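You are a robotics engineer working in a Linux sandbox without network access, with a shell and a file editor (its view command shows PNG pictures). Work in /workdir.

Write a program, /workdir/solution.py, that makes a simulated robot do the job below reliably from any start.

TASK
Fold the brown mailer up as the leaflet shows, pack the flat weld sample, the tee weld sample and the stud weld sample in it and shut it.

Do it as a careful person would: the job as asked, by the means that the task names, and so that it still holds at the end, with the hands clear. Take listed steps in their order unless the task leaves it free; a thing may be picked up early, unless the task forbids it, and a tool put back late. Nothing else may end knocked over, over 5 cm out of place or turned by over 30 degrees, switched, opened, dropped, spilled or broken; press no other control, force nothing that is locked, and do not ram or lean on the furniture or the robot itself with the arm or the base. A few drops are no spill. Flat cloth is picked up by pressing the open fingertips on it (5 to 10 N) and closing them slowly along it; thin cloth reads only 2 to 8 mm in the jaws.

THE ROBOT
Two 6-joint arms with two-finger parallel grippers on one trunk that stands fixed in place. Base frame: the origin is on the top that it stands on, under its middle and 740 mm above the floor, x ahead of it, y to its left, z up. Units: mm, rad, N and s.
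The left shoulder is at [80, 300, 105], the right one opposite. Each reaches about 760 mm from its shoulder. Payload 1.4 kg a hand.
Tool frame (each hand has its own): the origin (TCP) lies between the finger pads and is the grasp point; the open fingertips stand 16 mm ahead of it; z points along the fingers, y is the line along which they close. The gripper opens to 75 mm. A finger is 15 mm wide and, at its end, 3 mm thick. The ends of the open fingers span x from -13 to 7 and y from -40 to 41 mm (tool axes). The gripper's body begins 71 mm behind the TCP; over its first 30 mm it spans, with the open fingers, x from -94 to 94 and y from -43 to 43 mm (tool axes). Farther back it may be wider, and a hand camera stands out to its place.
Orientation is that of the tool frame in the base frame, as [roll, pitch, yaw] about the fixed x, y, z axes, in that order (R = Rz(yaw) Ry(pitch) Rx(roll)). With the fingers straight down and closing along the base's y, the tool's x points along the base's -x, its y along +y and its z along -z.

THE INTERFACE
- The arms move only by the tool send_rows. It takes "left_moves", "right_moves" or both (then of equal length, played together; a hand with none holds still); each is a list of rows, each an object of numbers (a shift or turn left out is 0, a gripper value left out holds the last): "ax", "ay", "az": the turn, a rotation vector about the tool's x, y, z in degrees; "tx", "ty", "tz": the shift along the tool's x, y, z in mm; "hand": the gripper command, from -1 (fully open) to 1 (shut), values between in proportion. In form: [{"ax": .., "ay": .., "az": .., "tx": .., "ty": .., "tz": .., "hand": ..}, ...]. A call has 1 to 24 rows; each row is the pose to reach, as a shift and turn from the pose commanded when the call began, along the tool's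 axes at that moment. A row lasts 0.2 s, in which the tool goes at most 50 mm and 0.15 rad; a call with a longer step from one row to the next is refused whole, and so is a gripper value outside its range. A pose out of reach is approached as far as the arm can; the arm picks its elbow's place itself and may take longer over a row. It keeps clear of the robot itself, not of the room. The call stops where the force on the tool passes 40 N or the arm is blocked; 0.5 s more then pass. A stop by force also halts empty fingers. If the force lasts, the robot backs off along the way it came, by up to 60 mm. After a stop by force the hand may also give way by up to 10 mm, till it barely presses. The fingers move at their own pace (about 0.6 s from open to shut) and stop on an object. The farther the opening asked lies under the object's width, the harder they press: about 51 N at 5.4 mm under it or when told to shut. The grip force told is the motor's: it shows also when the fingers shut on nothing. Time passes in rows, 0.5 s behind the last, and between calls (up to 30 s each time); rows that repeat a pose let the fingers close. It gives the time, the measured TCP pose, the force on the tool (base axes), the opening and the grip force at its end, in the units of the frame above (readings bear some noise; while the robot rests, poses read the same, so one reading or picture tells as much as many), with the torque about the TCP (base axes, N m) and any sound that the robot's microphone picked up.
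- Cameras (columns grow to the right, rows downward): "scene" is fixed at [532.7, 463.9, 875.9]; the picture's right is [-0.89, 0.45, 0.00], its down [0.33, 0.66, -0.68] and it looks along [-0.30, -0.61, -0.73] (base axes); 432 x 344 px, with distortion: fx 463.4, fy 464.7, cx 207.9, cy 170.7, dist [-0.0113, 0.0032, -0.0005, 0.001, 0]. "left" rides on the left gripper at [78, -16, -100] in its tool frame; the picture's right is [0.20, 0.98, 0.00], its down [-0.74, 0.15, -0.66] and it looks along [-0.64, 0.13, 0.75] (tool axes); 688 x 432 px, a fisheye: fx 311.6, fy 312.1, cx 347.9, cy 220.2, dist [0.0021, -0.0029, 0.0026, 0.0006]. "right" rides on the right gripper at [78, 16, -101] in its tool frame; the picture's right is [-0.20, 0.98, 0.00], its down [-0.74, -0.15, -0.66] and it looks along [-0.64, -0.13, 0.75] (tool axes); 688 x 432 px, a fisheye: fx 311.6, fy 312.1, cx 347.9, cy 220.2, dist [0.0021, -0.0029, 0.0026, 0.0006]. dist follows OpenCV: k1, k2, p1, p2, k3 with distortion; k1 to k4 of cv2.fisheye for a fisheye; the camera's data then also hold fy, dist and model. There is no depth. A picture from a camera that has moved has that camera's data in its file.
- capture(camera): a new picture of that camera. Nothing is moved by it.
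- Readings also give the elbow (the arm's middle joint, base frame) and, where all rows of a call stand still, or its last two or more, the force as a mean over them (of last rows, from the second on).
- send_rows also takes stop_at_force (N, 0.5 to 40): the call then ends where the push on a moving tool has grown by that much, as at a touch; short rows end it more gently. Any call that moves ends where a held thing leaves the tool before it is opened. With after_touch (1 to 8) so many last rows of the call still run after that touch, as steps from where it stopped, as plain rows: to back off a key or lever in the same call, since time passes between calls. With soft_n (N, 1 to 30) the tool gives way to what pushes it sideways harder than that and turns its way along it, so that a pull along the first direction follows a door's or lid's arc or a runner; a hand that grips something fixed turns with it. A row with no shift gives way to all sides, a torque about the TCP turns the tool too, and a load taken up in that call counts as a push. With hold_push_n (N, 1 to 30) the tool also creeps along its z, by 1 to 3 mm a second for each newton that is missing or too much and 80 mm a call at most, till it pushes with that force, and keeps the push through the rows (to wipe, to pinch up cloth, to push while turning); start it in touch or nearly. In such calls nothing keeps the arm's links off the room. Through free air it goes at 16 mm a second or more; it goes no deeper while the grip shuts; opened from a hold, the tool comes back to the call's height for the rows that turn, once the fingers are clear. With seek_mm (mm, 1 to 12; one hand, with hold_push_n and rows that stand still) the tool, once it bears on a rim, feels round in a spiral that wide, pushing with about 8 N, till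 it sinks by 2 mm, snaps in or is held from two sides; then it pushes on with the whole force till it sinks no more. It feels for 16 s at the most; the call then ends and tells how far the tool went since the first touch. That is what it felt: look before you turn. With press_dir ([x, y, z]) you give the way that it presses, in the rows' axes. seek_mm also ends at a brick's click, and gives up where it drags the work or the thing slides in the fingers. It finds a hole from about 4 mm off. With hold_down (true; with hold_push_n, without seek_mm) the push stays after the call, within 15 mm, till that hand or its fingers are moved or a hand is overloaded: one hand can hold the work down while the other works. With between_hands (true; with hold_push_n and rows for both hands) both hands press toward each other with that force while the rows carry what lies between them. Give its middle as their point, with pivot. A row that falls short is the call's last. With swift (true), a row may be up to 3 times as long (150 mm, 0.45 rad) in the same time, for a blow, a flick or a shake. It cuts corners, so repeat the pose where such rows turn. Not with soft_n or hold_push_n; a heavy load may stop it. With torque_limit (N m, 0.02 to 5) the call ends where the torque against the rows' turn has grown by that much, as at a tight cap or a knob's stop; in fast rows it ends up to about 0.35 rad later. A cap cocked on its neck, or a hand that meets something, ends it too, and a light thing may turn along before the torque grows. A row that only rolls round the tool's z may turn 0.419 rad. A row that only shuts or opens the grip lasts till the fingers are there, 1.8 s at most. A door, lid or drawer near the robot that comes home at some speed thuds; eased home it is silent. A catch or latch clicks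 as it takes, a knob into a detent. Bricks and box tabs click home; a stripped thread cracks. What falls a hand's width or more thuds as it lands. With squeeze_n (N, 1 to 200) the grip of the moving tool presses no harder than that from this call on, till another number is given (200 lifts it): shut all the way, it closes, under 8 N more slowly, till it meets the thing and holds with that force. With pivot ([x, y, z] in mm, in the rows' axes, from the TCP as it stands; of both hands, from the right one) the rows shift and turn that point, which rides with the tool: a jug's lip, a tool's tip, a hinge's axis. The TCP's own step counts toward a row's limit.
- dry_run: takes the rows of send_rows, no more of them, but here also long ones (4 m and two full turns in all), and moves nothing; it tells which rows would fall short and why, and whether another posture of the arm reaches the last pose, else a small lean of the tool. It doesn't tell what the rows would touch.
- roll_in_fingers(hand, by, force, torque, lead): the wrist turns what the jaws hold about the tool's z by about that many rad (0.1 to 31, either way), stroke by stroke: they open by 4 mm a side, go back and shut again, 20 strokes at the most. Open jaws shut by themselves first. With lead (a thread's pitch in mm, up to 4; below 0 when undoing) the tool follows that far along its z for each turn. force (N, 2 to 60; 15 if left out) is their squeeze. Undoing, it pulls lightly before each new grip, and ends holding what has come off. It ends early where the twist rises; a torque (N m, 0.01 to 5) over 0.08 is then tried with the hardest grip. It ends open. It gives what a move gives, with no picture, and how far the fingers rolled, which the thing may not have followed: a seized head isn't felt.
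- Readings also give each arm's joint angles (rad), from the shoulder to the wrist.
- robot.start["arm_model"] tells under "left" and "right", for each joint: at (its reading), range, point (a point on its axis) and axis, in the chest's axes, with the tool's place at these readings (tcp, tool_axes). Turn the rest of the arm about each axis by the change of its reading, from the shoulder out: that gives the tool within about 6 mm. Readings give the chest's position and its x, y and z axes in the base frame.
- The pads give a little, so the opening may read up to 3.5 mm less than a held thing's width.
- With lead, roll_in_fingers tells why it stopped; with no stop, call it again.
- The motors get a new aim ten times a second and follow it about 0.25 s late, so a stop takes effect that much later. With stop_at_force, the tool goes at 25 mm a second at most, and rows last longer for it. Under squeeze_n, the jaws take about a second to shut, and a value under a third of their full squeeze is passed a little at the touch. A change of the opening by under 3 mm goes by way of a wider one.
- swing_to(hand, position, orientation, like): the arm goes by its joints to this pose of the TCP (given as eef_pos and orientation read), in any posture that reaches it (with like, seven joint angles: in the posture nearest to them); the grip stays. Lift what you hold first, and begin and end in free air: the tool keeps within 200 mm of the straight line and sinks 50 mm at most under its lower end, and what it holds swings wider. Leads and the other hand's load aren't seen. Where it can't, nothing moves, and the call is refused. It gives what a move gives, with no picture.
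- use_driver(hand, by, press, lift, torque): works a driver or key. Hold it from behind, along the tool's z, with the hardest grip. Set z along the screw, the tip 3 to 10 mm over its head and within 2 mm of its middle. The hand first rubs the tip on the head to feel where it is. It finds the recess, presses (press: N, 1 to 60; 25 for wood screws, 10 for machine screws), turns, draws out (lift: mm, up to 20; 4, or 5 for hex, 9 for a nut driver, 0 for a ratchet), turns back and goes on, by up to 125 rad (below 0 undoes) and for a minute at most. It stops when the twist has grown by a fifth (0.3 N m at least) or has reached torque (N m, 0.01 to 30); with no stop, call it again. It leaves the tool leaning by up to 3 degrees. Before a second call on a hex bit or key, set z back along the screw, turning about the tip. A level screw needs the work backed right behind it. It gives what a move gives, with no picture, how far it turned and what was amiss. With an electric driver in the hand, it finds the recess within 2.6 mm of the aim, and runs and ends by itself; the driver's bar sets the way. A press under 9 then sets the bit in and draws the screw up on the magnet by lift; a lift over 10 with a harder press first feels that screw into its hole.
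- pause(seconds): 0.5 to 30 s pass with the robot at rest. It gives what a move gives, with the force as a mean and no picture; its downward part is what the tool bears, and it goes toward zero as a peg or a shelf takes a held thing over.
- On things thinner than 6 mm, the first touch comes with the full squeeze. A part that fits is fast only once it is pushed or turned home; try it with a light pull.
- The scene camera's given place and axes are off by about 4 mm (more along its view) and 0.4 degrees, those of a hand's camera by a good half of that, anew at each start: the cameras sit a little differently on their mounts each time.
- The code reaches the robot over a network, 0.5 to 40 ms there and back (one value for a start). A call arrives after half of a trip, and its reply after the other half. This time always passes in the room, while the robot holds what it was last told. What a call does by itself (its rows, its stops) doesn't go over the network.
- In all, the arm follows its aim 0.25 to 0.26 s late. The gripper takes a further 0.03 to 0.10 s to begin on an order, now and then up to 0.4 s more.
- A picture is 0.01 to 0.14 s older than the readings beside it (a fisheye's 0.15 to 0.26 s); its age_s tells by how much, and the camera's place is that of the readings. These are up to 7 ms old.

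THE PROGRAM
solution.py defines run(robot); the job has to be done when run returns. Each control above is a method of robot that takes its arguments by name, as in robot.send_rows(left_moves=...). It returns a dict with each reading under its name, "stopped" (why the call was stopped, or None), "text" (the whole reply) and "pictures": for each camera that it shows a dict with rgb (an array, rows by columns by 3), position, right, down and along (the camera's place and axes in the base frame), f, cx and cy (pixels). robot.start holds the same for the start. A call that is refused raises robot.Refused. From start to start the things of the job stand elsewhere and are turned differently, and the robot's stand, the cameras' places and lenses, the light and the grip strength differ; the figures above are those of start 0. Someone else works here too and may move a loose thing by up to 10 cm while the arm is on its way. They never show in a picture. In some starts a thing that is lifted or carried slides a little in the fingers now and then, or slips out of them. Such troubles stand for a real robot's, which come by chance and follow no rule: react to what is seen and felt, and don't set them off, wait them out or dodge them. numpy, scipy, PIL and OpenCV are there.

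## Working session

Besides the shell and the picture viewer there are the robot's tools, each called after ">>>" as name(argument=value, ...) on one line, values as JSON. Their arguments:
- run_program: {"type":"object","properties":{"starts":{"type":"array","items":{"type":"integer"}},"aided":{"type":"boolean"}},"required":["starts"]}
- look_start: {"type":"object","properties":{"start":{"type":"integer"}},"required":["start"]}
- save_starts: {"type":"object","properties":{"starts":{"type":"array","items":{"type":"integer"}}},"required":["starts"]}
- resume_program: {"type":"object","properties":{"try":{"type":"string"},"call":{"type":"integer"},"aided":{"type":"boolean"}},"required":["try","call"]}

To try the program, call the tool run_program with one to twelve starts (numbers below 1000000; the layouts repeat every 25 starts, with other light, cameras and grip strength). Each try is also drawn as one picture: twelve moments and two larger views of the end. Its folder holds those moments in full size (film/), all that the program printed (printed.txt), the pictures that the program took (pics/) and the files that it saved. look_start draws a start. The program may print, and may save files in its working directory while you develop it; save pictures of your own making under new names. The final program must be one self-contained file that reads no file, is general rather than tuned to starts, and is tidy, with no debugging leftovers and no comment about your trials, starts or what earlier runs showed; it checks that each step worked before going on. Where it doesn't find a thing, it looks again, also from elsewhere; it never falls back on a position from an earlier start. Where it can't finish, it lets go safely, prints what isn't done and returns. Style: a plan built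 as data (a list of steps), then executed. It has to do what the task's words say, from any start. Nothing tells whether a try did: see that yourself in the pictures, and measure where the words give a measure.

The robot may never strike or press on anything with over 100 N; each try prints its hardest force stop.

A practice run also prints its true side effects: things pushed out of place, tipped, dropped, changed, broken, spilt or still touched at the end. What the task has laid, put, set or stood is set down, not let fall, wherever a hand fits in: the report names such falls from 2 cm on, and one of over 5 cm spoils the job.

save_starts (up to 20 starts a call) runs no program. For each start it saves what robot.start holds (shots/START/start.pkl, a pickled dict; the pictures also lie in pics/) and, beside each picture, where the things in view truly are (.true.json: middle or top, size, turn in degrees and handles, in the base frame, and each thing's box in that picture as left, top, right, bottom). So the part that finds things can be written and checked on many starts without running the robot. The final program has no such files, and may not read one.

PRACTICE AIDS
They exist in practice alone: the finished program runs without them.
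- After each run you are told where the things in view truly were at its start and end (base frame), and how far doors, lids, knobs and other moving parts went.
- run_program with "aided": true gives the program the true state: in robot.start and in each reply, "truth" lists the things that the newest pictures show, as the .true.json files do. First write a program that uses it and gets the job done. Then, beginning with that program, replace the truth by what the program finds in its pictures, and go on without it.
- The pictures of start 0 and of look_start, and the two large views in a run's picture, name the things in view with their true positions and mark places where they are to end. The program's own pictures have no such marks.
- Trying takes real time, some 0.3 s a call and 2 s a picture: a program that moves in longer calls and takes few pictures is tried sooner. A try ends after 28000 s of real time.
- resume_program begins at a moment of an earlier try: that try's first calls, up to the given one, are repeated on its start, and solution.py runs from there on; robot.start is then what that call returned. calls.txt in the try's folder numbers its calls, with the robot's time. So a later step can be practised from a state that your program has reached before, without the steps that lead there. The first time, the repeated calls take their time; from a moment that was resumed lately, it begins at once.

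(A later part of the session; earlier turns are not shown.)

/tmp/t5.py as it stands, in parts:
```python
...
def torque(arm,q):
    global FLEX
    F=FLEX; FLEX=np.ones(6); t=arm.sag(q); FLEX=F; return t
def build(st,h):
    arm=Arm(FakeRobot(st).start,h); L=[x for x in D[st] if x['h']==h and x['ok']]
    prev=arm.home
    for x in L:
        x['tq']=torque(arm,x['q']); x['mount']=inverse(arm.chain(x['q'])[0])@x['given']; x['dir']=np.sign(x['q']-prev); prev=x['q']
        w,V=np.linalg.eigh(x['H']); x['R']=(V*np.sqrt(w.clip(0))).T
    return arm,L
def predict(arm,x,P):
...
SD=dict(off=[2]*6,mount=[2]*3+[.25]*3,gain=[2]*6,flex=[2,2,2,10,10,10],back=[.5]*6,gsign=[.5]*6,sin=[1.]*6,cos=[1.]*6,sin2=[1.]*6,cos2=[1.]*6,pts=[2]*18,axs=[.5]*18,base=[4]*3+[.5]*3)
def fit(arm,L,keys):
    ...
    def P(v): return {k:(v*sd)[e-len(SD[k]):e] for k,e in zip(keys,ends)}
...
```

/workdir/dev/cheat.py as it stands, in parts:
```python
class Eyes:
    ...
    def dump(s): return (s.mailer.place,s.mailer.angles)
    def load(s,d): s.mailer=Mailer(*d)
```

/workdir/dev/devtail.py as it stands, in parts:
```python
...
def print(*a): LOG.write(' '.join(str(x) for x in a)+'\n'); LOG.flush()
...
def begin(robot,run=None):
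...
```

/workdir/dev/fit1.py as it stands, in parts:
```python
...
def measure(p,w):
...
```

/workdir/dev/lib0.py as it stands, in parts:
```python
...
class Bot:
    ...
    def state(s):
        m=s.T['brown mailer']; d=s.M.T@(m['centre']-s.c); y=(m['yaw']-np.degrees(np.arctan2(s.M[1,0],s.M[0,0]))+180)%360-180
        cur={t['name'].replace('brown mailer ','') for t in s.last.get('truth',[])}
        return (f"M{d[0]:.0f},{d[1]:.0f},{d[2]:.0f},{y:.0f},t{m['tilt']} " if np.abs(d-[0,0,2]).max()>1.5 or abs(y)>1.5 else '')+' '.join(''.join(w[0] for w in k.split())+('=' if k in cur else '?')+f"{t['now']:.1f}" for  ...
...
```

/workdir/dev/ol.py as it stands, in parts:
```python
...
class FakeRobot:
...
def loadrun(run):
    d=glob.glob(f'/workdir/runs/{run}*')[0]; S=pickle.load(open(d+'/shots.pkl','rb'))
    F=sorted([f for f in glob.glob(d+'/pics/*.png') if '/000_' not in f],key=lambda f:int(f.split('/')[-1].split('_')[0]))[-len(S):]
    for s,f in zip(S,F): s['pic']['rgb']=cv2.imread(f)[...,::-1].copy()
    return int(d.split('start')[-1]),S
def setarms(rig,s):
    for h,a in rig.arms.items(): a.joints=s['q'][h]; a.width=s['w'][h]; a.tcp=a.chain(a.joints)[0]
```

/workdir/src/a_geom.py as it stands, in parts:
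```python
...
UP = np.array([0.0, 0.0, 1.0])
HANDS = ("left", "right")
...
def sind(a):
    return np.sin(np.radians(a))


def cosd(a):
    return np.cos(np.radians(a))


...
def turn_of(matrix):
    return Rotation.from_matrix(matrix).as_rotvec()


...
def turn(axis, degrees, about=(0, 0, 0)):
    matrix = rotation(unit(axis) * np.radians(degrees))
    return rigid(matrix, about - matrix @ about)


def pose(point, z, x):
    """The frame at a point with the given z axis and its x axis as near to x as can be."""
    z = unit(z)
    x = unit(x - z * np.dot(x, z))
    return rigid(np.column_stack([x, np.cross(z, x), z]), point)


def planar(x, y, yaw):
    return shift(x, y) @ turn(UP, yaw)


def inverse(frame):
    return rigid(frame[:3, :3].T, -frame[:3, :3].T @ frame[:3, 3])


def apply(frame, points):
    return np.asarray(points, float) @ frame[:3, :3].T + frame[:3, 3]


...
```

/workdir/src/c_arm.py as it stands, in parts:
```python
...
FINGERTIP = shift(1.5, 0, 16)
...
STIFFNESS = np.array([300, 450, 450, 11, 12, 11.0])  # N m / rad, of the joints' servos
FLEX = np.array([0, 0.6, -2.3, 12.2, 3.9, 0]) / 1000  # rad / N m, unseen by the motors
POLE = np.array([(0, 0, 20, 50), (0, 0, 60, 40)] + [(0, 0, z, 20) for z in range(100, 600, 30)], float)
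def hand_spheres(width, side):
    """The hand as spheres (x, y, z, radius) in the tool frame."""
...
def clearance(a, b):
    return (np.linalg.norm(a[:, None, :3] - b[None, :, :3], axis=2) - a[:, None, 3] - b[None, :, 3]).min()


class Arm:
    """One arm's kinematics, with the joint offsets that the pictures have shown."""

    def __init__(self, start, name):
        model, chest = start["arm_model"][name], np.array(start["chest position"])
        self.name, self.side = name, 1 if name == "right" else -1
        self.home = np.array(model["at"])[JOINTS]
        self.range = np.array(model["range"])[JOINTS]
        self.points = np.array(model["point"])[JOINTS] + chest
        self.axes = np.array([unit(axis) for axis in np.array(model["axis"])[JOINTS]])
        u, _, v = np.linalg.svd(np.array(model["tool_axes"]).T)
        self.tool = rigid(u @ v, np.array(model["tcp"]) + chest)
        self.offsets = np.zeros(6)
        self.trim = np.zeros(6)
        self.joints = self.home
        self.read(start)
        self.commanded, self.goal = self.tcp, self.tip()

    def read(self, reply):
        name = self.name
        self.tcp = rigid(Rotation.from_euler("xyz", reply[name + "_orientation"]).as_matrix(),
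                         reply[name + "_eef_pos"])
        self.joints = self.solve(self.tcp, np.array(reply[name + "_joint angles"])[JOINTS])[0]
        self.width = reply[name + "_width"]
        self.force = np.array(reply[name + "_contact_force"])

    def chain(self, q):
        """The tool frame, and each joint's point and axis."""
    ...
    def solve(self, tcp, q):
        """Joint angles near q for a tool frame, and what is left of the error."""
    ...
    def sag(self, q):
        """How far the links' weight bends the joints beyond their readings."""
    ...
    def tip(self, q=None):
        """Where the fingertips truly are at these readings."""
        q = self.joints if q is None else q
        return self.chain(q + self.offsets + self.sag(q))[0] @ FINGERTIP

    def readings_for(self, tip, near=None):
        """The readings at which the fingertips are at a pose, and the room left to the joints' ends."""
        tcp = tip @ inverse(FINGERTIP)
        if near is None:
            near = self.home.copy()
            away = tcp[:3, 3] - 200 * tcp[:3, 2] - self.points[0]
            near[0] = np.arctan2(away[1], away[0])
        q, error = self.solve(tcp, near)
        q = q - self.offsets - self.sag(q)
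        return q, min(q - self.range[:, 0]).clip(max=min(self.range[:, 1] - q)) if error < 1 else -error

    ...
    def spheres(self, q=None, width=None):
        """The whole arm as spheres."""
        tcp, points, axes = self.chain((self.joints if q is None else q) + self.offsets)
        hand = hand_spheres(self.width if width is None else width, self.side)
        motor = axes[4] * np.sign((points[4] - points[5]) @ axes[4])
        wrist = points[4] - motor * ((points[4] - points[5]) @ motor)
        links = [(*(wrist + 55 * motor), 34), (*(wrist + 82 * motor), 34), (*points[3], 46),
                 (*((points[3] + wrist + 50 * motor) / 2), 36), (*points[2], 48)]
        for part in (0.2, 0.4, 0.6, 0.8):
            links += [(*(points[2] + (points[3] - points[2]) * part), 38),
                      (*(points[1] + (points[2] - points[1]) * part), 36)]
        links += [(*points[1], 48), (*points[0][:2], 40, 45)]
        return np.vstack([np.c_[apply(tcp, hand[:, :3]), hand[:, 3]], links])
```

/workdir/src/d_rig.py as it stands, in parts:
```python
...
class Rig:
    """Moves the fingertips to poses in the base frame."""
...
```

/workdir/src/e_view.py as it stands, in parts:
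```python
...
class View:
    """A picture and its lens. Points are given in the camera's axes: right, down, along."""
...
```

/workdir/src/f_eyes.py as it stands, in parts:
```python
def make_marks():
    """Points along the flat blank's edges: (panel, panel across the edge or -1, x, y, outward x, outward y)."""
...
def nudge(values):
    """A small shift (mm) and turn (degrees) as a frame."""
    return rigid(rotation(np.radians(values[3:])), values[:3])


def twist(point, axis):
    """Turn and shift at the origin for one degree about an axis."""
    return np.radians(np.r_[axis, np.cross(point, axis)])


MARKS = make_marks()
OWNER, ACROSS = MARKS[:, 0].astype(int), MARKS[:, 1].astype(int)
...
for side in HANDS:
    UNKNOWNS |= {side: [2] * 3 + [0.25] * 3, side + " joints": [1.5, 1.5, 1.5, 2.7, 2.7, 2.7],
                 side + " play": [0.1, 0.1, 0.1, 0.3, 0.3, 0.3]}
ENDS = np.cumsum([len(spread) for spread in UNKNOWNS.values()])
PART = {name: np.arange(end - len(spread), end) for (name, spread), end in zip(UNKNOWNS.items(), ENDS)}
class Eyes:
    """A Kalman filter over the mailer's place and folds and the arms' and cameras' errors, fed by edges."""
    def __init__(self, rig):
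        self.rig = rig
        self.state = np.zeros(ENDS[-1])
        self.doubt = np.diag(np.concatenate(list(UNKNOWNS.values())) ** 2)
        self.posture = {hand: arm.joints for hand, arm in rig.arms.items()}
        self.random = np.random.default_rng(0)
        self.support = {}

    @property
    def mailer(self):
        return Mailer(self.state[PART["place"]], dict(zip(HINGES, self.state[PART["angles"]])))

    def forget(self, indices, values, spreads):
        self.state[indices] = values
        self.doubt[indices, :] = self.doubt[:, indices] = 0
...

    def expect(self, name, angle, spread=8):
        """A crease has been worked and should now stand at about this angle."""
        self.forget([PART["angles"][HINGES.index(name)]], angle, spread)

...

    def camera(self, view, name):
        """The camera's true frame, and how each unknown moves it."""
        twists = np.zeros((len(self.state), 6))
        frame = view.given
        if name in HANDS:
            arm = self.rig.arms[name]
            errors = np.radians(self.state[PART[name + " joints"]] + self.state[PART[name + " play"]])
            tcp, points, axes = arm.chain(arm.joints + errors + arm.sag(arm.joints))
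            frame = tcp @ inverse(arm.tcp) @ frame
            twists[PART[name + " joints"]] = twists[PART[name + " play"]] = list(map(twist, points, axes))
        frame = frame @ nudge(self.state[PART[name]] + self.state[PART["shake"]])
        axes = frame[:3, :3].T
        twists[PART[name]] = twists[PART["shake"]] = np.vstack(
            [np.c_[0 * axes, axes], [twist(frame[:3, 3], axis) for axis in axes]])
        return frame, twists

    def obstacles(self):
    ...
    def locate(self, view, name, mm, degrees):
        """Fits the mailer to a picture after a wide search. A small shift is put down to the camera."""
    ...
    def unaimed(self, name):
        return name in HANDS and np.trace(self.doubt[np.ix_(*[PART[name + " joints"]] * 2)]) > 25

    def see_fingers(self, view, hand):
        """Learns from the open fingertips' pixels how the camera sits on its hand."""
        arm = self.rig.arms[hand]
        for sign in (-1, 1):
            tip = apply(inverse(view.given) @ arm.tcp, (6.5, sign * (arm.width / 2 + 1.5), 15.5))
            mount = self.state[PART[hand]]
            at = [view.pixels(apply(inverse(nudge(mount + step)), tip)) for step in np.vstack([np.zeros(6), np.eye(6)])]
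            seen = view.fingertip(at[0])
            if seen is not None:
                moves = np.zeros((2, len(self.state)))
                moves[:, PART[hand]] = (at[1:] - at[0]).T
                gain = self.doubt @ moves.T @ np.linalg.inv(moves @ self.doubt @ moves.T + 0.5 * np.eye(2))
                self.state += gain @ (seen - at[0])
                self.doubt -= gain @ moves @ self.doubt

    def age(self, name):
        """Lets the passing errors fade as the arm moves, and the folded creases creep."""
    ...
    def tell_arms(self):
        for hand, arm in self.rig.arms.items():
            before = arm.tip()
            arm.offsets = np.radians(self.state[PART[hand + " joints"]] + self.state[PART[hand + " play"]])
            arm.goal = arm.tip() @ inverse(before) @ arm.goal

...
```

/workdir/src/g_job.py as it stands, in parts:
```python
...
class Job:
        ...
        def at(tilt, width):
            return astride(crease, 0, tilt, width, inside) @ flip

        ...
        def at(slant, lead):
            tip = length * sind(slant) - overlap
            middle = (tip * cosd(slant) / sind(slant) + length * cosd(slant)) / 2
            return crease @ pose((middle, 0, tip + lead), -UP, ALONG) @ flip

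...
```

```bash
cd /workdir; cat > /tmp/t6.py <<'E'
exec(open('/tmp/t5.py').read().split("if __name__")[0])
np.set_printoptions(precision=1)
for st,h in((3,'left'),(3,'right'),(13,'left')):
    arm,L=build(st,h); print(st,h,len(L))
    for nm,b in(('shift',[20]*3+[.001]*3),('shift+tilt',[20]*3+[1,1,.001])):
        SD['base']=b
        c,p,d,t=fit(arm,L,['off','mount','base']); print('  ',nm,'chi2 %.0f'%c,'tip rms',np.sqrt((t**2).mean(0)),p['off'],p['base'],p['mount'])
    c,p2,d,t=fit(arm,L,['off','mount','base','flex']); print('   flex chi2 %.0f'%c,p2['off'],p2['base'],p2['flex'])
    for pt in((400,300,130),(400,300,0),(300,300,0),(300,150,0),(300,0,0),(200,0,0),(450,0,0),(300,0,200),(550,300,0),(300,500,0)):
        T=pose((pt[0],pt[1]*-arm.side,pt[2]),-UP,np.array([-1.,0,0])); q=arm.solve(T,arm.home)[0]
        x=dict(q=q,tq=torque(arm,q),dir=0,mount=np.eye(4)); pp=dict(p,mount=np.zeros(6)); P=predict(arm,x,pp)
        print('     ',pt,P[:3,3]-T[:3,3],np.degrees(turn_of(P[:3,:3]@T[:3,:3].T)))
E
python3 /tmp/t6.py
```

```text
3 left 20
   shift chi2 217 tip rms [0.8 0.6 0.8] [ 0.8 -0.3  0.9  4.   3.7  1.6] [17.4 -4.3 -4.4  0.  -0.  -0. ] [-3.2 -0.8 -5.  -0.2 -0.   0.1]
   shift+tilt chi2 134 tip rms [0.7 0.6 0.8] [ 0.9 -0.6  1.4  3.7  3.2  1.8] [19.9 -3.4 -6.   0.4 -0.5 -0. ] [-2.8 -0.3 -5.1 -0.2 -0.   0.1]
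   flex chi2 131 [ 0.9 -0.5  1.1  3.7  3.2  1.8] [20.1 -3.5 -5.3  0.3 -0.6 -0. ] [ 0.   0.   0.8 -0.9  4.8  4. ]
      (400, 300, 130) [ 0.7 -1.2  2. ] [3.7 3.6 0.8]
      (400, 300, 0) [ 0.7 -0.3  2. ] [3.7 3.6 0.8]
      (300, 300, 0) [0.3 1.2 1.1] [3.7 3.5 0.8]
      (300, 150, 0) [ 4.8  9.3 -1.2] [5.2 1.6 0.8]
      (300, 0, 0) [ 9.2 12.2 -3.5] [ 5.6 -0.1  0.8]
      (200, 0, 0) [13.3 15.  -5. ] [ 5.6 -1.2  0.8]
      (450, 0, 0) [-3.8 14.6 -5.7] [5.  0.4 0.9]
      (300, 0, 200) [23.4 -6.4 -6. ] [ 1.8 -3.5  0.9]
      (550, 300, 0) [-14.9  -2.3  -2.5] [3.6 2.3 0.8]
      (300, 500, 0) [  1.6 -11.7   3.3] [0.7 4.8 0.8]
3 right 20
   shift chi2 272 tip rms [1.1 0.9 1.4] [-0.7 -0.  -0.7  1.7  0.2 -0. ] [-2.9  1.7 -8.5 -0.  -0.  -0. ] [ 2.8  0.6 -0.6 -0.3  0.1 -0. ]
   shift+tilt chi2 65 tip rms [0.6 0.6 0.5] [-0.3  0.4  0.9 -0.  -0.5  0.5] [ 1.4 -1.1 -4.  -0.2 -1.  -0. ] [ 2.   1.4 -0.3 -0.2  0.1 -0. ]
   flex chi2 54 [-0.3  0.3  0.5  0.2 -0.5  0.5] [ 1.9 -0.6 -4.1 -0.  -1.1 -0. ] [ 0.   0.3  1.3 -2.9  6.8 -1.2]
      (400, 300, 130) [-1.5 -0.6 -0.8] [ 0.3 -0.1 -0.8]
      (400, 300, 0) [-1.5 -0.9 -0.9] [ 0.3 -0.1 -0.8]
      (300, 300, 0) [-1.7 -0.5 -1.1] [ 0.3 -0.1 -0.8]
      (300, 150, 0) [-1.3 -2.1 -2. ] [-0.2  0.  -0.8]
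      (300, 0, 0) [-0.1 -3.  -3.9] [-0.6 -0.  -0.8]
      (200, 0, 0) [ 0.1 -3.3 -4.7] [-0.7 -0.1 -0.8]
      (450, 0, 0) [-7.6 -8.2 -6.1] [-0.3  0.  -0.8]
      (300, 0, 200) [10.4 12.2 -5.2] [ 2.6 -2.9 -0.8]
      (550, 300, 0) [-14.1  -1.6  -4.8] [ 0.3 -0.3 -0.8]
      (300, 500, 0) [-1.2  1.1 -1.9] [ 0.8 -0.5 -0.8]
13 left 20
   shift chi2 228 tip rms [1.  0.6 1.4] [-0.4  0.1  0.6  1.1 -0.2  1.6] [ 1.  -0.8 -3.2  0.  -0.   0. ] [-0.9 -0.6 -2.5 -0.   0.   0.1]
   shift+tilt chi2 97 tip rms [0.8 0.6 0.5] [-0.3  0.4  0.8  0.8 -0.9  1.9] [ 5.4  1.2 -4.4  0.2 -1.  -0. ] [-0.3 -0.6 -2.3 -0.   0.1  0. ]
   flex chi2 88 [-0.3  0.7  0.2  0.9 -1.   1.9] [ 5.8  1.1 -2.2 -0.  -1.1  0. ] [ 0.  -0.1  1.8 -3.6  7.9  2.6]
      (400, 300, 130) [-0.5 -2.   0.3] [-0.7  0.6  2.2]
      (400, 300, 0) [-0.2 -1.5  0.1] [-0.7  0.7  2.2]
      (300, 300, 0) [-0.4 -1.9 -0.1] [-0.7  0.6  2.2]
      (300, 150, 0) [-0.3  1.1 -1. ] [0.2 0.9 2.2]
      (300, 0, 0) [ 1.   3.1 -3.2] [0.8 0.8 2.2]
      (200, 0, 0) [ 1.5  3.9 -4. ] [1.2 0.6 2.2]
      (450, 0, 0) [-5.7  6.9 -4.8] [-0.2  0.   2.3]
      (300, 0, 200) [ 12.2 -13.1  -4.8] [-2.5 -2.3  2.1]
      (550, 300, 0) [-13.4  -0.8  -3.8] [-0.7  0.4  2.2]
      (300, 500, 0) [ 1.4 -4.7 -0.8] [-1.5 -0.2  2.2]
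```

```bash
cd /workdir; cat > /tmp/t6.py <<'E'
exec(open('/tmp/t5.py').read().split("if __name__")[0])
np.set_printoptions(precision=2)
SD['base']=[20]*3+[1,1,.001]
for F in ([0,.6,-2.3,12.2,3.9,0],[0,.5,0,10,10,10],[0,.5,.5,10,10,0],[0,0,0,10,10,5],[0,1,0,10,12,5],[0,-1,0,10,12,5],[0,.5,-1,10,10,5],[0,.5,-1,6,10,5],[0,.5,-1,10,15,5]):
  FLEX=np.array(F)/1000; out=[]
  for st,h in((3,'left'),(3,'right'),(13,'left')):
    arm,L=build(st,h)
    c,p,d,t=fit(arm,L,['off','mount','base'])
    q=Arm(FakeRobot(st).start,h).joints; T=arm.chain(q)[0]; P=predict(arm,dict(q=q,tq=torque(arm,q),dir=0,mount=np.eye(4)),dict(p,mount=np.zeros(6)))
    out.append('%.0f %s %s'%(c,p['base'][3:5],np.round(P[:3,3]-T[:3,3],1)))
  print(F,out)
E
python3 /tmp/t6.py
```

```text
[0, 0.6, -2.3, 12.2, 3.9, 0] ['134 [ 0.36 -0.5 ] [ 0.7 -0.9  1.8]', '65 [-0.15 -1.03] [-1.5 -0.6 -0.7]', '97 [ 0.23 -1.01] [-0.5 -2.   0.3]']
[0, 0.5, 0, 10, 10, 10] ['131 [ 0.27 -0.55] [ 0.8 -0.8  2.4]', '60 [-0.01 -1.1 ] [-1.5 -0.9 -0.2]', '87 [ 0.01 -1.1 ] [-0.2 -1.6  0.5]']
[0, 0.5, 0.5, 10, 10, 0] ['133 [ 0.26 -0.53] [ 0.8 -0.7  2.3]', '61 [-0.   -1.09] [-1.4 -1.  -0.2]', '89 [ 0.01 -1.09] [-0.2 -1.5  0.5]']
[0, 0, 0, 10, 10, 5] ['141 [ 0.34 -0.55] [ 1.  -0.2  3.1]', '76 [ 0.01 -1.09] [-1.1 -1.5  0.4]', '91 [ 0.02 -1.08] [ 0.2 -0.8  0.7]']
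[0, 1, 0, 10, 12, 5] ['134 [ 0.16 -0.58] [ 0.6 -1.4  1.8]', '54 [ 0.01 -1.15] [-1.9 -0.4 -0.7]', '91 [-0.07 -1.15] [-0.6 -2.3  0.4]']
[0, -1, 0, 10, 12, 5] ['196 [ 0.46 -0.58] [1.6 0.9 4.7]', '145 [ 0.08 -1.09] [-0.3 -2.6  1.7]', '118 [-0.02 -1.08] [1.1 0.7 1.1]']
[0, 0.5, -1, 10, 10, 5] ['131 [ 0.29 -0.58] [ 0.8 -1.   2.3]', '57 [-0.03 -1.12] [-1.5 -0.8 -0.3]', '87 [ 0.03 -1.11] [-0.3 -1.7  0.5]']
[0, 0.5, -1, 6, 10, 5] ['142 [ 0.36 -0.62] [ 0.7 -1.4  2.3]', '59 [-0.1  -1.13] [-1.8 -0.5 -0.5]', '90 [ 0.06 -1.14] [-0.6 -1.9  0.6]']
[0, 0.5, -1, 10, 15, 5] ['134 [ 0.21 -0.65] [ 1.  -1.1  2.7]', '58 [ 0.07 -1.2 ] [-1.5 -0.8 -0.1]', '87 [-0.14 -1.21] [-0.2 -1.7  0.6]']
```

```bash
cd /workdir
python3 - <<'E'
import re
p='/workdir/src/c_arm.py'; s=open(p).read()
s=s.replace("FLEX = np.array([0, 0.6, -2.3, 12.2, 3.9, 0]) / 1000","FLEX = np.array([0, 0.5, 0, 10, 10, 10]) / 1000")
s=s.replace('''with the joint offsets that the pictures have shown.''','''with the errors of its joints and its footing that the pictures have shown.''')
s=s.replace("        self.offsets = np.zeros(6)\n","        self.offsets, self.footing = np.zeros(6), np.eye(4)\n")
s=s.replace("return self.chain(q + self.offsets + self.sag(q))[0] @ FINGERTIP","return self.footing @ self.chain(q + self.offsets + self.sag(q))[0] @ FINGERTIP")
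s=s.replace("tcp = tip @ inverse(FINGERTIP)\n","tcp = inverse(self.footing) @ tip @ inverse(FINGERTIP)\n")
s=s.replace("        hand = hand_spheres(self.width","        tcp, points = self.footing @ tcp, apply(self.footing, points)\n        hand = hand_spheres(self.width")
open(p,'w').write(s)
p='/workdir/src/f_eyes.py'; s=open(p).read()
s=s.replace('''side + " joints": [1.5, 1.5, 1.5, 2.7, 2.7, 2.7],
                 side + " play": [0.1, 0.1, 0.1, 0.3, 0.3, 0.3]}''','''side + " joints": [1, 1, 1, 2.7, 2.7, 2.7],
                 side + " play": [0.05, 0.05, 0.05, 0.2, 0.2, 0.2], side + " footing": [50] * 3 + [0.3, 0.4, 0.01]}''')
s=s.replace('''        self.support = {}

    @property''','''        self.support = {}
        for hand, arm in rig.arms.items():
            self.state[PART[hand + " footing"][4]] = FOOTING_PITCH
            tcp, twists = self.tool(hand)
            self.measure(arm.tcp[:3, 3] - tcp[:3, 3], (np.cross(twists[:, :3], tcp[:3, 3]) + twists[:, 3:]).T, 1.5)
        self.tell_arms()

    @property''')
s=s.replace('''    def expect(self''','''    def measure(self, misses, moves, noise):
        """Takes in measurements, given how far the state misses them and how each unknown moves them."""
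        gain = self.doubt @ moves.T @ np.linalg.inv(moves @ self.doubt @ moves.T + noise ** 2 * np.eye(len(misses)))
        self.state += gain @ misses
        self.doubt -= gain @ moves @ self.doubt

    def expect(self''')
s=s.replace('''    def camera(self, view, name):
        """The camera's true frame, and how each unknown moves it."""
        twists = np.zeros((len(self.state), 6))
        frame = view.given
        if name in HANDS:
            arm = self.rig.arms[name]
            errors = np.radians(self.state[PART[name + " joints"]] + self.state[PART[name + " play"]])
            tcp, points, axes = arm.chain(arm.joints + errors + arm.sag(arm.joints))
            frame = tcp @ inverse(arm.tcp) @ frame
            twists[PART[name + " joints"]] = twists[PART[name + " play"]] = list(map(twist, points, axes))
        frame = frame @ nudge(self.state[PART[name]] + self.state[PART["shake"]])
        axes = frame[:3, :3].T
        twists[PART[name]] = twists[PART["shake"]] = np.vstack(
            [np.c_[0 * axes, axes], [twist(frame[:3, 3], axis) for axis in axes]])
        return frame, twists
''','''    def tool(self, hand):
        """The tool's true frame, and how each unknown moves it."""
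        arm, twists = self.rig.arms[hand], np.zeros((len(self.state), 6))
        errors = np.radians(self.state[PART[hand + " joints"]] + self.state[PART[hand + " play"]])
        tcp, points, axes = arm.chain(arm.joints + errors + arm.sag(arm.joints))
        footing = nudge(self.state[PART[hand + " footing"]])
        twists[PART[hand + " joints"]] = twists[PART[hand + " play"]] = list(map(twist, apply(footing, points), axes))
        twists[PART[hand + " footing"]] = nudges(footing)
        return footing @ tcp, twists

    def camera(self, view, name):
        """The camera's true frame, and how each unknown moves it."""
        frame, twists = view.given, np.zeros((len(self.state), 6))
        if name in HANDS:
            tcp, twists = self.tool(name)
            frame = tcp @ inverse(self.rig.arms[name].tcp) @ frame
        frame = frame @ nudge(self.state[PART[name]] + self.state[PART["shake"]])
        twists[PART[name]] = twists[PART["shake"]] = nudges(frame)
        return frame, twists
''')
s=s.replace('''MARKS = make_marks()''','''def nudges(frame):
    """The twists that go with a nudge's six values in a frame."""
    axes = frame[:3, :3].T
    return np.vstack([np.c_[0 * axes, axes], [twist(frame[:3, 3], axis) for axis in axes]])


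MARKS = make_marks()''')
s=s.replace('''ENDS = np.cumsum''','''FOOTING_PITCH = -0.9
ENDS = np.cumsum''')
s=s.replace('''                gain = self.doubt @ moves.T @ np.linalg.inv(moves @ self.doubt @ moves.T + 0.5 * np.eye(2))
                self.state += gain @ (seen - at[0])
                self.doubt -= gain @ moves @ self.doubt
''','''                self.measure(seen - at[0], moves, 0.7)
''')
s=s.replace('''            arm.goal = arm.tip() @''','''            arm.footing = nudge(self.state[PART[hand + " footing"]])
            arm.goal = arm.tip() @''')
s=s.replace("PART[name + \" joints\"]] * 2)]) > 25","PART[name + \" joints\"]] * 2)]) > 18")
open(p,'w').write(s)
E
cat > /tmp/t7.py <<'E'
exec(open('/workdir/dev/ol.py').read())
# replay EKF on run 028 shots; compare predicted camera (before fit) with free fit
D=pickle.load(open('/workdir/dev/free028.pkl','rb'))
for run in('028_start3','028_start13'):
    st,S=loadrun(run); r=FakeRobot(st); rig=Rig(r); e=Eyes(rig); e.state[PART['place']]=300,0,0
    for h in HANDS: e.see_fingers(View(r.start['pictures'][h]),h)
    setarms(rig,S[0]); print(e.locate(View(S[0]['pic']),'scene',480,180),e.mailer.place-S[0]['truth'][0])
    for s,x in zip(S[1:],D[st]):
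        h=s['cam']; setarms(rig,s); v=View(s['pic']); e.age(h)
        def err():
            cam=inverse(e.mailer.frame())@e.camera(v,h)[0]; true=inverse(planar(*x['place']))@x['cam']
            p=apply(inverse(v.given)@rig.arms[h].tcp,(0,0,16)); return apply(cam,p)-apply(true,p)
        b=err(); t=time.time()
        ok=not e.unaimed(h) and e.fit(v,h,e.state.copy()) or e.locate(v,h,120,30)
        print(h[0],int(ok),b,err(),e.mailer.place-x['place'],'%.1fs'%(time.time()-t))
E
python3 /tmp/t7.py
```

```text
True [-1.4 -3.5 -0. ]
l 1 [-10.3   3.9   0.3] [ 0.4  0.  -0.5] [ 1.8 -4.2 -0. ] 0.2s
l 1 [-0.1 -0.5 -1.3] [ 0.1 -0.3 -0.4] [ 1.3 -3.1  0. ] 0.2s
l 1 [-0.3  1.6  0.5] [-0.2  0.4  0.1] [ 0.7 -1.7  0. ] 0.1s
l 1 [-0.   0.4 -0.3] [0.3 0.  0.1] [ 1.1 -1.1  0. ] 0.2s
l 1 [ 1.5 -1.6  0.5] [ 0.5 -0.3 -0. ] [ 0.5 -0.6  0.1] 0.1s
l 1 [-0.2  0.4 -0.1] [ 0.1 -0.1  0. ] [ 0.7 -0.9  0.1] 0.1s
l 1 [-1.3 -0.5 -1.2] [-0.5 -0.4 -0.6] [ 0.7 -0.4  0.1] 0.1s
l 1 [ 0.2  0.1 -0.1] [ 0.1 -0.  -0.1] [ 0.6 -0.4  0.1] 0.2s
l 1 [-0.6 -1.2 -0.3] [-0.2 -0.1 -0. ] [ 0.5 -0.4  0.1] 0.2s
l 1 [-1.4  0.2 -0.4] [-0.6  0.5 -0.6] [0.2 0.1 0.1] 0.2s
l 1 [ 0.5 -0.7 -0.2] [-0.2 -0.1 -0.1] [0.3 0.2 0.1] 0.2s
l 1 [-0.3 -1.7 -0.7] [-0.1 -0.6 -0.6] [0.2 0.1 0.1] 0.2s
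l 1 [ 0.1 -0.5  0.3] [-0.2 -0.2  0.2] [0.2 0.2 0.1] 0.2s
l 1 [-1.5 -1.3  0.6] [-1.1 -0.3  0.1] [-0.3  0.6  0.1] 0.2s
l 1 [-1.4  0.2  1.6] [-0.3  0.   0.9] [-0.4  0.4  0.1] 0.1s
l 1 [-1.5 -0.1  3. ] [-1.3 -1.1  2.4] [-0.4  0.4  0.1] 0.1s
l 1 [ 0.6 -0.3 -1. ] [ 1.  -0.7 -0.9] [-0.4  0.3  0.1] 0.1s
l 1 [ 0.8 -0.2 -0.2] [ 0.8 -0.2 -0. ] [-0.4  0.4  0.1] 0.2s
l 1 [ 0.7  0.7 -0.2] [0.6 0.3 0.1] [-0.3  0.4  0.1] 0.2s
l 1 [0.2 1.2 0.3] [0.3 0.8 0.2] [-0.3  0.4  0.1] 0.2s
r 1 [ 2.1 -0.8 -1.2] [ 0.2 -0.2 -0.3] [-0.5  0.8  0.1] 0.2s
r 1 [-1.3 -1.5 -1.3] [-0.1 -0.3 -0. ] [0.2 0.9 0.2] 0.2s
r 1 [0.6 0.1 0.1] [ 0.1 -0.1  0.2] [0.1 1.  0.2] 0.2s
r 1 [ 0.1 -0.8  0.4] [ 0.  -0.3  0.1] [-0.3  1.1  0.1] 0.2s
r 1 [-0.3  0.3 -1.2] [-0.2 -0.2 -0.2] [0.  0.7 0.2] 0.2s
r 1 [ 0.2  1.1 -0.3] [-0.3  0.5 -0.2] [0.3 0.7 0.2] 0.1s
r 1 [-0.3 -1.5  0.4] [-0.7 -0.7  0.2] [0.1 0.7 0.2] 0.1s
r 1 [0.7 1.4 0. ] [-0.1  0.5  0.2] [0.1 0.7 0.2] 0.1s
r 1 [0.2 0.2 0.4] [0.4 0.  0.3] [0.3 0.7 0.2] 0.1s
r 1 [-1.5 -0.1 -0.8] [-1.4  0.3 -0.7] [0.3 0.7 0.2] 0.1s
r 1 [ 0.8 -0.2 -0.2] [ 0.5 -0.2 -0.1] [0.3 0.7 0.2] 0.1s
r 1 [ 1.  -0.6  0.2] [ 0.7 -0.4  0.1] [0.3 0.7 0.2] 0.2s
r 1 [ 0.5 -1.3  0.8] [ 0.4 -1.   0.6] [0.3 0.7 0.2] 0.1s
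r 1 [-0.8 -0.1  0.2] [-0.8  0.1  0.1] [0.3 0.7 0.2] 0.1s
r 1 [-0.4 -0.2 -0.2] [-0.3 -0.1 -0.1] [0.3 0.7 0.2] 0.1s
r 1 [-0.4 -1.   0. ] [-0.3 -0.1  0. ] [0.3 0.7 0.2] 0.1s
r 1 [-0.6  0.6  0.6] [-0.7  0.1  0.2] [0.3 0.7 0.2] 0.1s
r 1 [ 0.6  0.3 -0.2] [ 0.2  0.1 -0.1] [0.2 0.8 0.2] 0.2s
r 1 [-0.1  0.1 -0.5] [ 0.1  0.1 -0.2] [0.2 0.8 0.2] 0.2s
r 1 [-0.2 -2.4  0.1] [-0.1 -0.7 -0.2] [0.3 0.7 0.2] 0.2s
True [ 2.3  6.  -0.3]
l 1 [-7.6  3.1 -1.8] [-0.1 -0.2 -0.7] [ 1.6  3.4 -0.3] 0.2s
l 1 [ 0.7 -0.6 -0.1] [ 0.4 -0.3 -0.2] [ 1.8  3.2 -0.4] 0.1s
l 1 [-0.   1.3 -0.4] [-0.2 -0.  -0. ] [ 0.7  3.7 -0.3] 0.1s
l 1 [ 0.3 -2.8  1.1] [ 0.5 -0.6 -0.2] [-1.4  2.7 -0.2] 0.1s
l 1 [ 0.9 -0.5  0.4] [ 0.8 -0.5  0. ] [-1.4  2.7 -0.2] 0.1s
l 1 [ 1.2 -0.6  0.4] [ 0.7 -0.6  0.1] [-1.   2.7 -0.3] 0.2s
l 1 [ 0.5 -0.2 -0.4] [ 0.1 -0.2 -0.2] [-0.9  2.4 -0.3] 0.2s
l 1 [ 0.2  0.3 -1.2] [-0.3 -0.3 -0.7] [-1.   2.4 -0.3] 0.1s
l 1 [ 0.1 -0.7 -0.1] [ 0.1 -0.1 -0.2] [-1.   2.3 -0.3] 0.1s
l 1 [-0.8  1.7 -0.2] [-0.2  0.3 -0.2] [-1.   2.2 -0.3] 0.1s
l 1 [-0.2 -1.  -0.4] [-0.4 -0.4 -0.4] [-1.1  2.2 -0.3] 0.1s
l 1 [0.3 1.9 1.1] [0.2 0.4 0.2] [-1.   3.  -0.3] 0.2s
l 1 [-0.  -0.9 -0.5] [-0.3 -0.2  0. ] [-0.9  2.8 -0.3] 0.2s
l 1 [-1.   1.  -0.9] [-0.5  0.3 -0.4] [-1.3  2.3 -0.3] 0.2s
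l 1 [ 0.2 -1.5  0.2] [ 0.  -0.6  0.1] [-1.1  2.3 -0.3] 0.1s
l 1 [-0.8  1.  -0.4] [-0.4  0.  -0.4] [-1.2  2.4 -0.3] 0.1s
l 1 [ 0.2 -0.5 -0.3] [ 0.2 -0.3 -0.3] [-1.2  2.4 -0.3] 0.2s
l 1 [-0.   1.7 -0.2] [ 0.1  1.  -0.4] [-1.3  2.4 -0.3] 0.2s
l 1 [-0.4  1.6  0.1] [-0.5  0.7  0.1] [-1.3  2.5 -0.3] 0.2s
l 1 [ 0.5 -1.3 -0.6] [ 0.6 -0.1 -0.2] [-1.1  2.4 -0.3] 0.2s
r 1 [-5.7 -2.4 -3.2] [-0.4 -0.3 -0.4] [ 0.8  0.8 -0. ] 0.2s
r 1 [ 1.4  1.4 -0.5] [ 0.2  0.2 -0.2] [ 0.   1.1 -0.1] 0.2s
r 1 [-0.1 -0.5 -0.6] [ 0.1 -0.4 -0.2] [ 0.   1.1 -0.1] 0.1s
r 1 [-1.  -0.3 -0.6] [-0.3 -0.1 -0.4] [ 0.1  1.  -0.1] 0.1s
```

```bash
cd /workdir; grep -n "body" runs/*/log.txt | head; sed -n 50,58p runs/027_start7/calls.txt | cut -c1-400; echo; sed -n 77,82p runs/028_start13/calls.txt | cut -c1-400; tail -5 runs/028_start13/log.txt; grep -n "body" runs/*/printed.txt | head -5
```

```text
runs/011_start3/log.txt:39:   [('right hand out of reach, approached as far as the arm can', "row 12 (row 12: the arm would meet the robot's body; short by 7.0 mm and 0.087 rad)")]
runs/011_start3/log.txt:42:   [('right hand out of reach, approached as far as the arm can', "row 1 (row 1: the arm would meet the robot's body; short by 17.0 mm and 0.0 rad)")]
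runs/011_start3/log.txt:45:   [('right hand out of reach, approached as far as the arm can', "row 2 (row 2: the arm would meet the robot's body; short by 6.0 mm and 0.0 rad)")]
runs/011_start3/log.txt:48:   [('right hand out of reach, approached as far as the arm can', "row 2 (row 2: the arm would meet the robot's body; short by 6.0 mm and 0.0 rad)")]
runs/011_start3/log.txt:51:   [('right hand out of reach, approached as far as the arm can', "row 3 (row 3: the arm would meet the robot's body; short by 4.0 mm and 0.0 rad)")]
runs/011_start3/log.txt:54:   [('right hand out of reach, approached as far as the arm can', "row 1 (row 1: the arm would meet the robot's body; short by 4.0 mm and 0.0 rad)")]
runs/011_start3/log.txt:57:   [('right hand out of reach, approached as far as the arm can', "row 1 (row 1: the arm would meet the robot's body; short by 5.0 mm and 0.0 rad)")]
runs/011_start3/log.txt:60:   [('right hand out of reach, approached as far as the arm can', "row 1 (row 1: the arm would meet the robot's body; short by 18.0 mm and 0.0 rad)")]
runs/011_start3/log.txt:63:   [('right hand out of reach, approached as far as the arm can', "row 1 (row 1: the arm would meet the robot's body; short by 4.0 mm and 0.105 rad)")]
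runs/011_start3/log.txt:66:   [('right hand out of reach, approached as far as the arm can', "row 1 (row 1: the arm would meet the robot's body; short by 17.0 mm and 0.0 rad)")]
50 90.6 s send_rows
51 91.6 s pause
52 91.6 s capture
53 93.0 s send_rows
54 101.7 s send_rows
55 103.7 s send_rows
56 118.2 s pause
57 118.9 s send_rows
58 120.2 s send_rows

77 75.0 s pause
78 75.0 s capture
79 76.6 s send_rows
1 wait M207,-97,103
== 64 left t=60
   [('right hand out of reach, approached as far as the arm can', "row 5 (row 5: the arm would meet the robot's body; short by 9.0 mm and 0.07 rad)")]
79 r -214,75,74 e -4,-5,7 F -2,-2,2 w74.9   STOP row 5 (row 5: the arm would meet the robot's body; short by 9.0 mm and 0.07 rad)
runs/028_start13/printed.txt:11:<run_path>.Trouble: the right hand was stopped on its way: row 5 (row 5: the arm would meet the robot's body; short by 9.0 mm and 0.07 rad)
```

```bash
cd /workdir; cat runs/027_start7/log.txt | cut -c1-200 | tail -45; python3 -c "
import pickle
s=pickle.load(open('shots/3/start.pkl','rb'));print(s['arm_model']['left']); print(s.keys())"
```

```text
[ 0.4 -0.3  1.   0.4 -1.2 -2.4] [0.5 0.3 0.3 0.3 0.3 0.6] [ 1.5 -2.4 -1.2 -0.1  0.1 -0. ]
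[ 0.3  0.4  1.   1.   0.8 -1.2] [0.3 0.3 0.4 0.3 0.2 0.4] [-1.9 -0.  -1.  -0.1 -0.  -0.1]
28 l 26,-76,90 e -1,1,0 F 1,3,-3 w75.0   
29 l 26,-76,68 e 1,4,1 F 0,1,1 w75.0   
31 look l  317/342 d -3,2,0  
32 l 26,-77,10 e 1,1,1 F 0,1,2 w75.0   
33 l 26,-77,1 e -4,0,-1 F -3,6,24 w74.5   
34 l 26,-73,1 e -4,-1,-1 F -1,1,25 w66.4 M183,184,84  
35 l 26,-67,12 e -4,0,-3 F 2,-5,21 w65.2 front=22  
36 l 27,-61,22 e -5,1,-6 F -2,-4,13 w46.5 M179,184,83 front=12  
37 l 27,-67,27 e -4,-2,-2 F -3,-3,16 w73.6   
38 l 26,-75,42 e -3,1,-2 F 4,-1,-2 w75.0 M172,185,84  
39 l 26,-83,58 e -1,-5,-1 F 1,3,-2 w75.0   
41 look l  269/287 d -3,1,-1  
42 l 25,-74,10 e 3,3,3 F 1,0,2 w75.0 M174,186,83 front=7  
43 l 27,-71,10 e 1,0,0 F 0,2,3 w75.0 M176,185,82 t3z4  
44 l 30,-71,1 e -2,0,-2 F -3,4,25 w74.5 front=9  
45 l 29,-69,1 e -2,-1,-2 F 0,1,25 w71.7   
46 l 29,-66,13 e -2,2,-3 F 2,-5,25 w69.7 front=32  
47 l 30,-65,23 e -3,-2,-3 F 1,-3,20 w56.3 M168,185,80 front=52  
48 l 31,-69,27 e -4,-3,-2 F 1,-2,19 w73.6 front=25  
49 l 32,-76,42 e -6,0,-3 F 4,-1,-3 w75.0 M161,185,80  
50 l 32,-85,58 e -2,-8,-2 F 1,2,-3 w75.0   
52 look l  262/279 d -3,1,0  
53 l 26,-82,7 e 0,0,0 F 0,0,1 w63.0   
54 l 27,-49,44 e -1,-1,-2 F -1,-3,2 w2.8 M159,185,79 t2z4 front=86 back=2  
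   [('left hand out of reach, approached as far as the arm can', "row 7 (row 7: the arm would meet the robot's body; short by 5.0 mm and 0.07 rad)")]
55 l 29,-18,22 e -4,-14,14 F 0,1,4 w2.8 M152,184,78 front=118  STOP row 7 (row 7: the arm would meet the robot's body; short by 5.0 mm and 0.07 rad)
   [('left hand out of reach, approached as far as the arm can', "row 1 (row 1: the arm would meet the robot's body; short by 4.0 mm and 0.087 rad)")]
57 l 28,-55,44 e -4,24,-8 F 0,0,2 w2.8   STOP row 1 (row 1: the arm would meet the robot's body; short by 4.0 mm and 0.087 rad)
58 l 23,-51,36 e 1,-2,0 F 1,-1,1 w50.1 M135,189,80 front=75 back=0  
59 l 23,-52,76 e -4,-4,0 F 1,-1,-2 w50.1 front=70  
60 l 27,-103,90 e 1,-7,2 F 1,2,-2 w75.0   
62 look l  180/210 d -2,2,-1 front:87/70 
== 62 ('raise_flap', ['front'], (25, -25)) t=124
63 l 27,-103,100 e 1,-3,1 F 1,1,-3 w75.0   
64 l 61,-50,100 e 0,-3,1 F -2,1,0 w59.9   
65 l 61,-50,86 e 3,2,2 F -3,-1,3 w59.9   
67 look l  121/142 d -2,2,-1 front:87/70 
68 l 61,-50,43 e 2,1,2 F 2,0,2 w59.9   
69 l 58,-57,43 e 5,7,3 F -2,0,13 w2.5 M129,191,81 front=89  
70 l 62,-41,43 e 1,-5,6 F 8,3,-2 w2.5 M341,1,108 t2z5  
71 l 61,-42,43 e 1,-4,5 F -2,-2,3 w49.8 M339,2,108 front=70  
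72 l 61,-42,90 e -3,-6,3 F 3,2,-2 w49.8   
== 72 ('drag', (330, 0, 108)) t=137
{'at': [0.00419, 0.42743, 0.0, 1.35769, 1.35036, 1.56085, 0.01082], 'range': [[-2.58309, 3.01942], [-1.53589, 2.05949], [0.0, 0.0], [0.03491, 3.05433], [-1.53589, 1.53589], [0.03491, 3.10669], [-2.05949, 2.05949]], 'point': [[60.0, 300.0, -40.9], [80.0, 299.9, 0.0], [80.0, 299.9, 0.0], [189.4, 299.4, 240.3], [441.6, 298.4, 246.8], [481.5, 298.3, 173.0], [442.2, 298.1, 137.5]], 'axis': [[0.0, 0.0, -1.0], [0.0041, 1.0, 0.0], [0.0, 0.0, 0.0], [0.0041, 1.0, 0.0], [0.0041, 1.0, 0.0], [1.0, -0.0041, 0.006], [-0.006, 0.01, 0.9999]], 'slides': [False, False, False, False, False, False, False], 'tcp': [399.0, 296.5, 6.3], 'tool_axes': [[-1.0, -0.0066, -0.0059], [-0.0066, 0.9999, -0.01], [0.006, -0.01, -0.9999]]}
dict_keys(['stopped', 'text', 'clock', 'left_eef_pos', 'left_orientation', 'left_contact_force', 'left_wrist_torque', 'left_width', 'left_finger_force', 'left_joint angles', 'left_elbow', 'right_eef_pos', 'right_orientation', 'right_contact_force', 'right_wrist_torque', 'right_width', 'right_finger_force', 'right_joint angles', 'right_elbow', 'chest position', 'chest axes', 'pictures', 'arm_model'])
```

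```bash
cd /workdir; dev/mk2 <<'E'
def run(robot):
    job=begin(robot); rig=job.rig; arm=rig.arms['left']; rng=np.random.default_rng(1); out=[]
    base=arm.points[0]*(1,1,0)
    while len(out)<450:
        az=rng.uniform(-100,20); r=rng.uniform(90,300); o=apply(turn(UP,az),(1,0,0))
        tilt=rng.uniform(0,65); d=apply(turn(UP,rng.uniform(0,360)),(1,0,0))
        z=d*sind(tilt)-UP*cosd(tilt); x=apply(turn(UP,rng.uniform(-130,130)),-o)
        tip=pose(base+r*o+UP*rng.uniform(0,140),z,x)
        q,room=arm.readings_for(tip)
        if room<0.03: continue
        S=arm.spheres(q,75); n=len(hand_spheres(75,1))
        c=clearance(S[:n+2],S[[-1,-2,-3,-5,-7]])
        if c>70 or c<-50: continue
        step=inverse(arm.commanded)@arm.chain(q)[0]
        row=dict(zip(("tx","ty","tz","ax","ay","az"),np.r_[step[:3,3],np.degrees(turn_of(step[:3,:3]))].tolist()))
        try: rep=robot.dry_run(left_moves=[row]); rep={k:v for k,v in rep.items() if k in('text',)}
        except Exception as e: rep=dict(text='REFUSED '+str(e))
        out.append((q,c,rep['text']))
        if len(out)<5: print(c,rep)
    pickle.dump(out,open('dry.pkl','wb'))
E
```

```text
(no output)
```

>>> run_program(starts=[3], aided=true)

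```text
start 3: the program ran to its end; ended at 16 s after 450 calls; force stops 0; side effects: none; picture: runs/029_start3/film.png
truly, at the start (base frame, mm): brown mailer middle [223.0, -50.0, 2.0], turned 75.0 degrees; flat weld sample middle [326.0, 233.0, 9.0], turned 83.0 degrees; brown mailer inside top [219.0, -49.0, 3.0], turned 75.0 degrees; tee weld sample middle [134.0, 122.0, 9.0], turned -169.0 degrees; stud weld sample middle [-3.0, 135.0, 11.0], turned 159.0 degrees; brown mailer left front ear middle [274.0, -174.0, 2.0], turned to -0.0 degrees (shut 90.0, open 0.0); brown mailer right inner wall middle [271.0, 130.0, 2.0], turned to -0.0 degrees (shut 90.0, open 0.0); brown mailer right wall top middle [262.0, 98.0, 2.0], turned to -0.0 degrees (shut 90.0, open 0.0); brown mailer left inner wall middle [176.0, -229.0, 2.0], turned to -0.0 degrees (shut 90.0, open 0.0); brown mailer left wall top middle [184.0, -198.0, 2.0], turned to -0.0 degrees (shut 90.0, open 0.0); brown mailer left outer wall middle [193.0, -165.0, 2.0], turned to -0.0 degrees (shut 90.0, open 0.0); brown mailer front wall middle [302.0, -71.0, 2.0], turned to 0.0 degrees (shut 90.0, open 0.0); brown mailer right front ear middle [328.0, 34.0, 2.0], turned to -0.0 degrees (shut 90.0, open 0.0); brown mailer right outer wall middle [253.0, 65.0, 2.0], turned to -0.0 degrees (shut 90.0, open 0.0); brown mailer right back ear middle [173.0, 75.0, 2.0], turned to 0.0 degrees (shut 90.0, open 0.0); brown mailer left back ear middle [118.0, -133.0, 2.0], turned to 0.0 degrees (shut 90.0, open 0.0)
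truly, at the end (base frame, mm): brown mailer middle [223.0, -50.0, 2.0], turned 75.0 degrees; flat weld sample middle [326.0, 233.0, 9.0], turned 83.0 degrees; brown mailer inside top [219.0, -49.0, 3.0], turned 75.0 degrees; tee weld sample middle [134.0, 122.0, 9.0], turned -169.0 degrees; stud weld sample middle [-3.0, 135.0, 11.0], turned 159.0 degrees; brown mailer left front ear middle [274.0, -174.0, 2.0], turned to -0.0 degrees (shut 90.0, open 0.0); brown mailer right inner wall middle [271.0, 130.0, 2.0], turned to -0.0 degrees (shut 90.0, open 0.0); brown mailer right wall top middle [262.0, 98.0, 2.0], turned to -0.0 degrees (shut 90.0, open 0.0); brown mailer left inner wall middle [176.0, -229.0, 2.0], turned to -0.0 degrees (shut 90.0, open 0.0); brown mailer left wall top middle [184.0, -198.0, 2.0], turned to -0.0 degrees (shut 90.0, open 0.0); brown mailer left outer wall middle [193.0, -165.0, 2.0], turned to -0.0 degrees (shut 90.0, open 0.0); brown mailer front wall middle [302.0, -71.0, 2.0], turned to 0.0 degrees (shut 90.0, open 0.0); brown mailer right front ear middle [328.0, 34.0, 2.0], turned to -0.0 degrees (shut 90.0, open 0.0); brown mailer right outer wall middle [253.0, 65.0, 2.0], turned to -0.0 degrees (shut 90.0, open 0.0); brown mailer right back ear middle [173.0, 75.0, 2.0], turned to 0.0 degrees (shut 90.0, open 0.0); brown mailer left back ear middle [118.0, -133.0, 2.0], turned to 0.0 degrees (shut 90.0, open 0.0)
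truly, parts that move: brown mailer left front ear turns from 90 (shut) to 0 (open) degrees: -0 at the start, -0 to -0 on the way, -0 at the end; brown mailer right inner wall turns from 90 (shut) to 0 (open) degrees: -0 at the start, -0 to -0 on the way, -0 at the end; brown mailer right wall top turns from 90 (shut) to 0 (open) degrees: -0 at the start, -0 to -0 on the way, -0 at the end; brown mailer left inner wall turns from 90 (shut) to 0 (open) degrees: -0 at the start, -0 to -0 on the way, -0 at the end; brown mailer left wall top turns from 90 (shut) to 0 (open) degrees: -0 at the start, -0 to -0 on the way, -0 at the end; brown mailer left outer wall turns from 90 (shut) to 0 (open) degrees: -0 at the start, -0 to -0 on the way, -0 at the end; brown mailer front wall turns from 90 (shut) to 0 (open) degrees: 0 at the start, 0 to 0 on the way, 0 at the end; brown mailer right front ear turns from 90 (shut) to 0 (open) degrees: -0 at the start, -0 to -0 on the way, -0 at the end
```

```bash
cd /workdir; cat runs/029*/log.txt | cut -c1-700
```

```text
2.3360900672670937 {'text': 'every row is in reach'}
-27.714698785183444 {'text': "left hand would fall short: row 1 (row 1: the arm would meet the robot's body; short by 76.0 mm and 0.175 rad; no clear posture reaches the last pose from here)"}
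44.015785005740184 {'text': 'every row is in reach'}
-23.59258731661106 {'text': "left hand would fall short: row 1 (row 1: the arm would meet the robot's body; short by 74.0 mm and 0.332 rad; no clear posture reaches the last pose from here; it does with the tool turned by [0.087, 0.122, 0.209] rad about the base axes)"}
```

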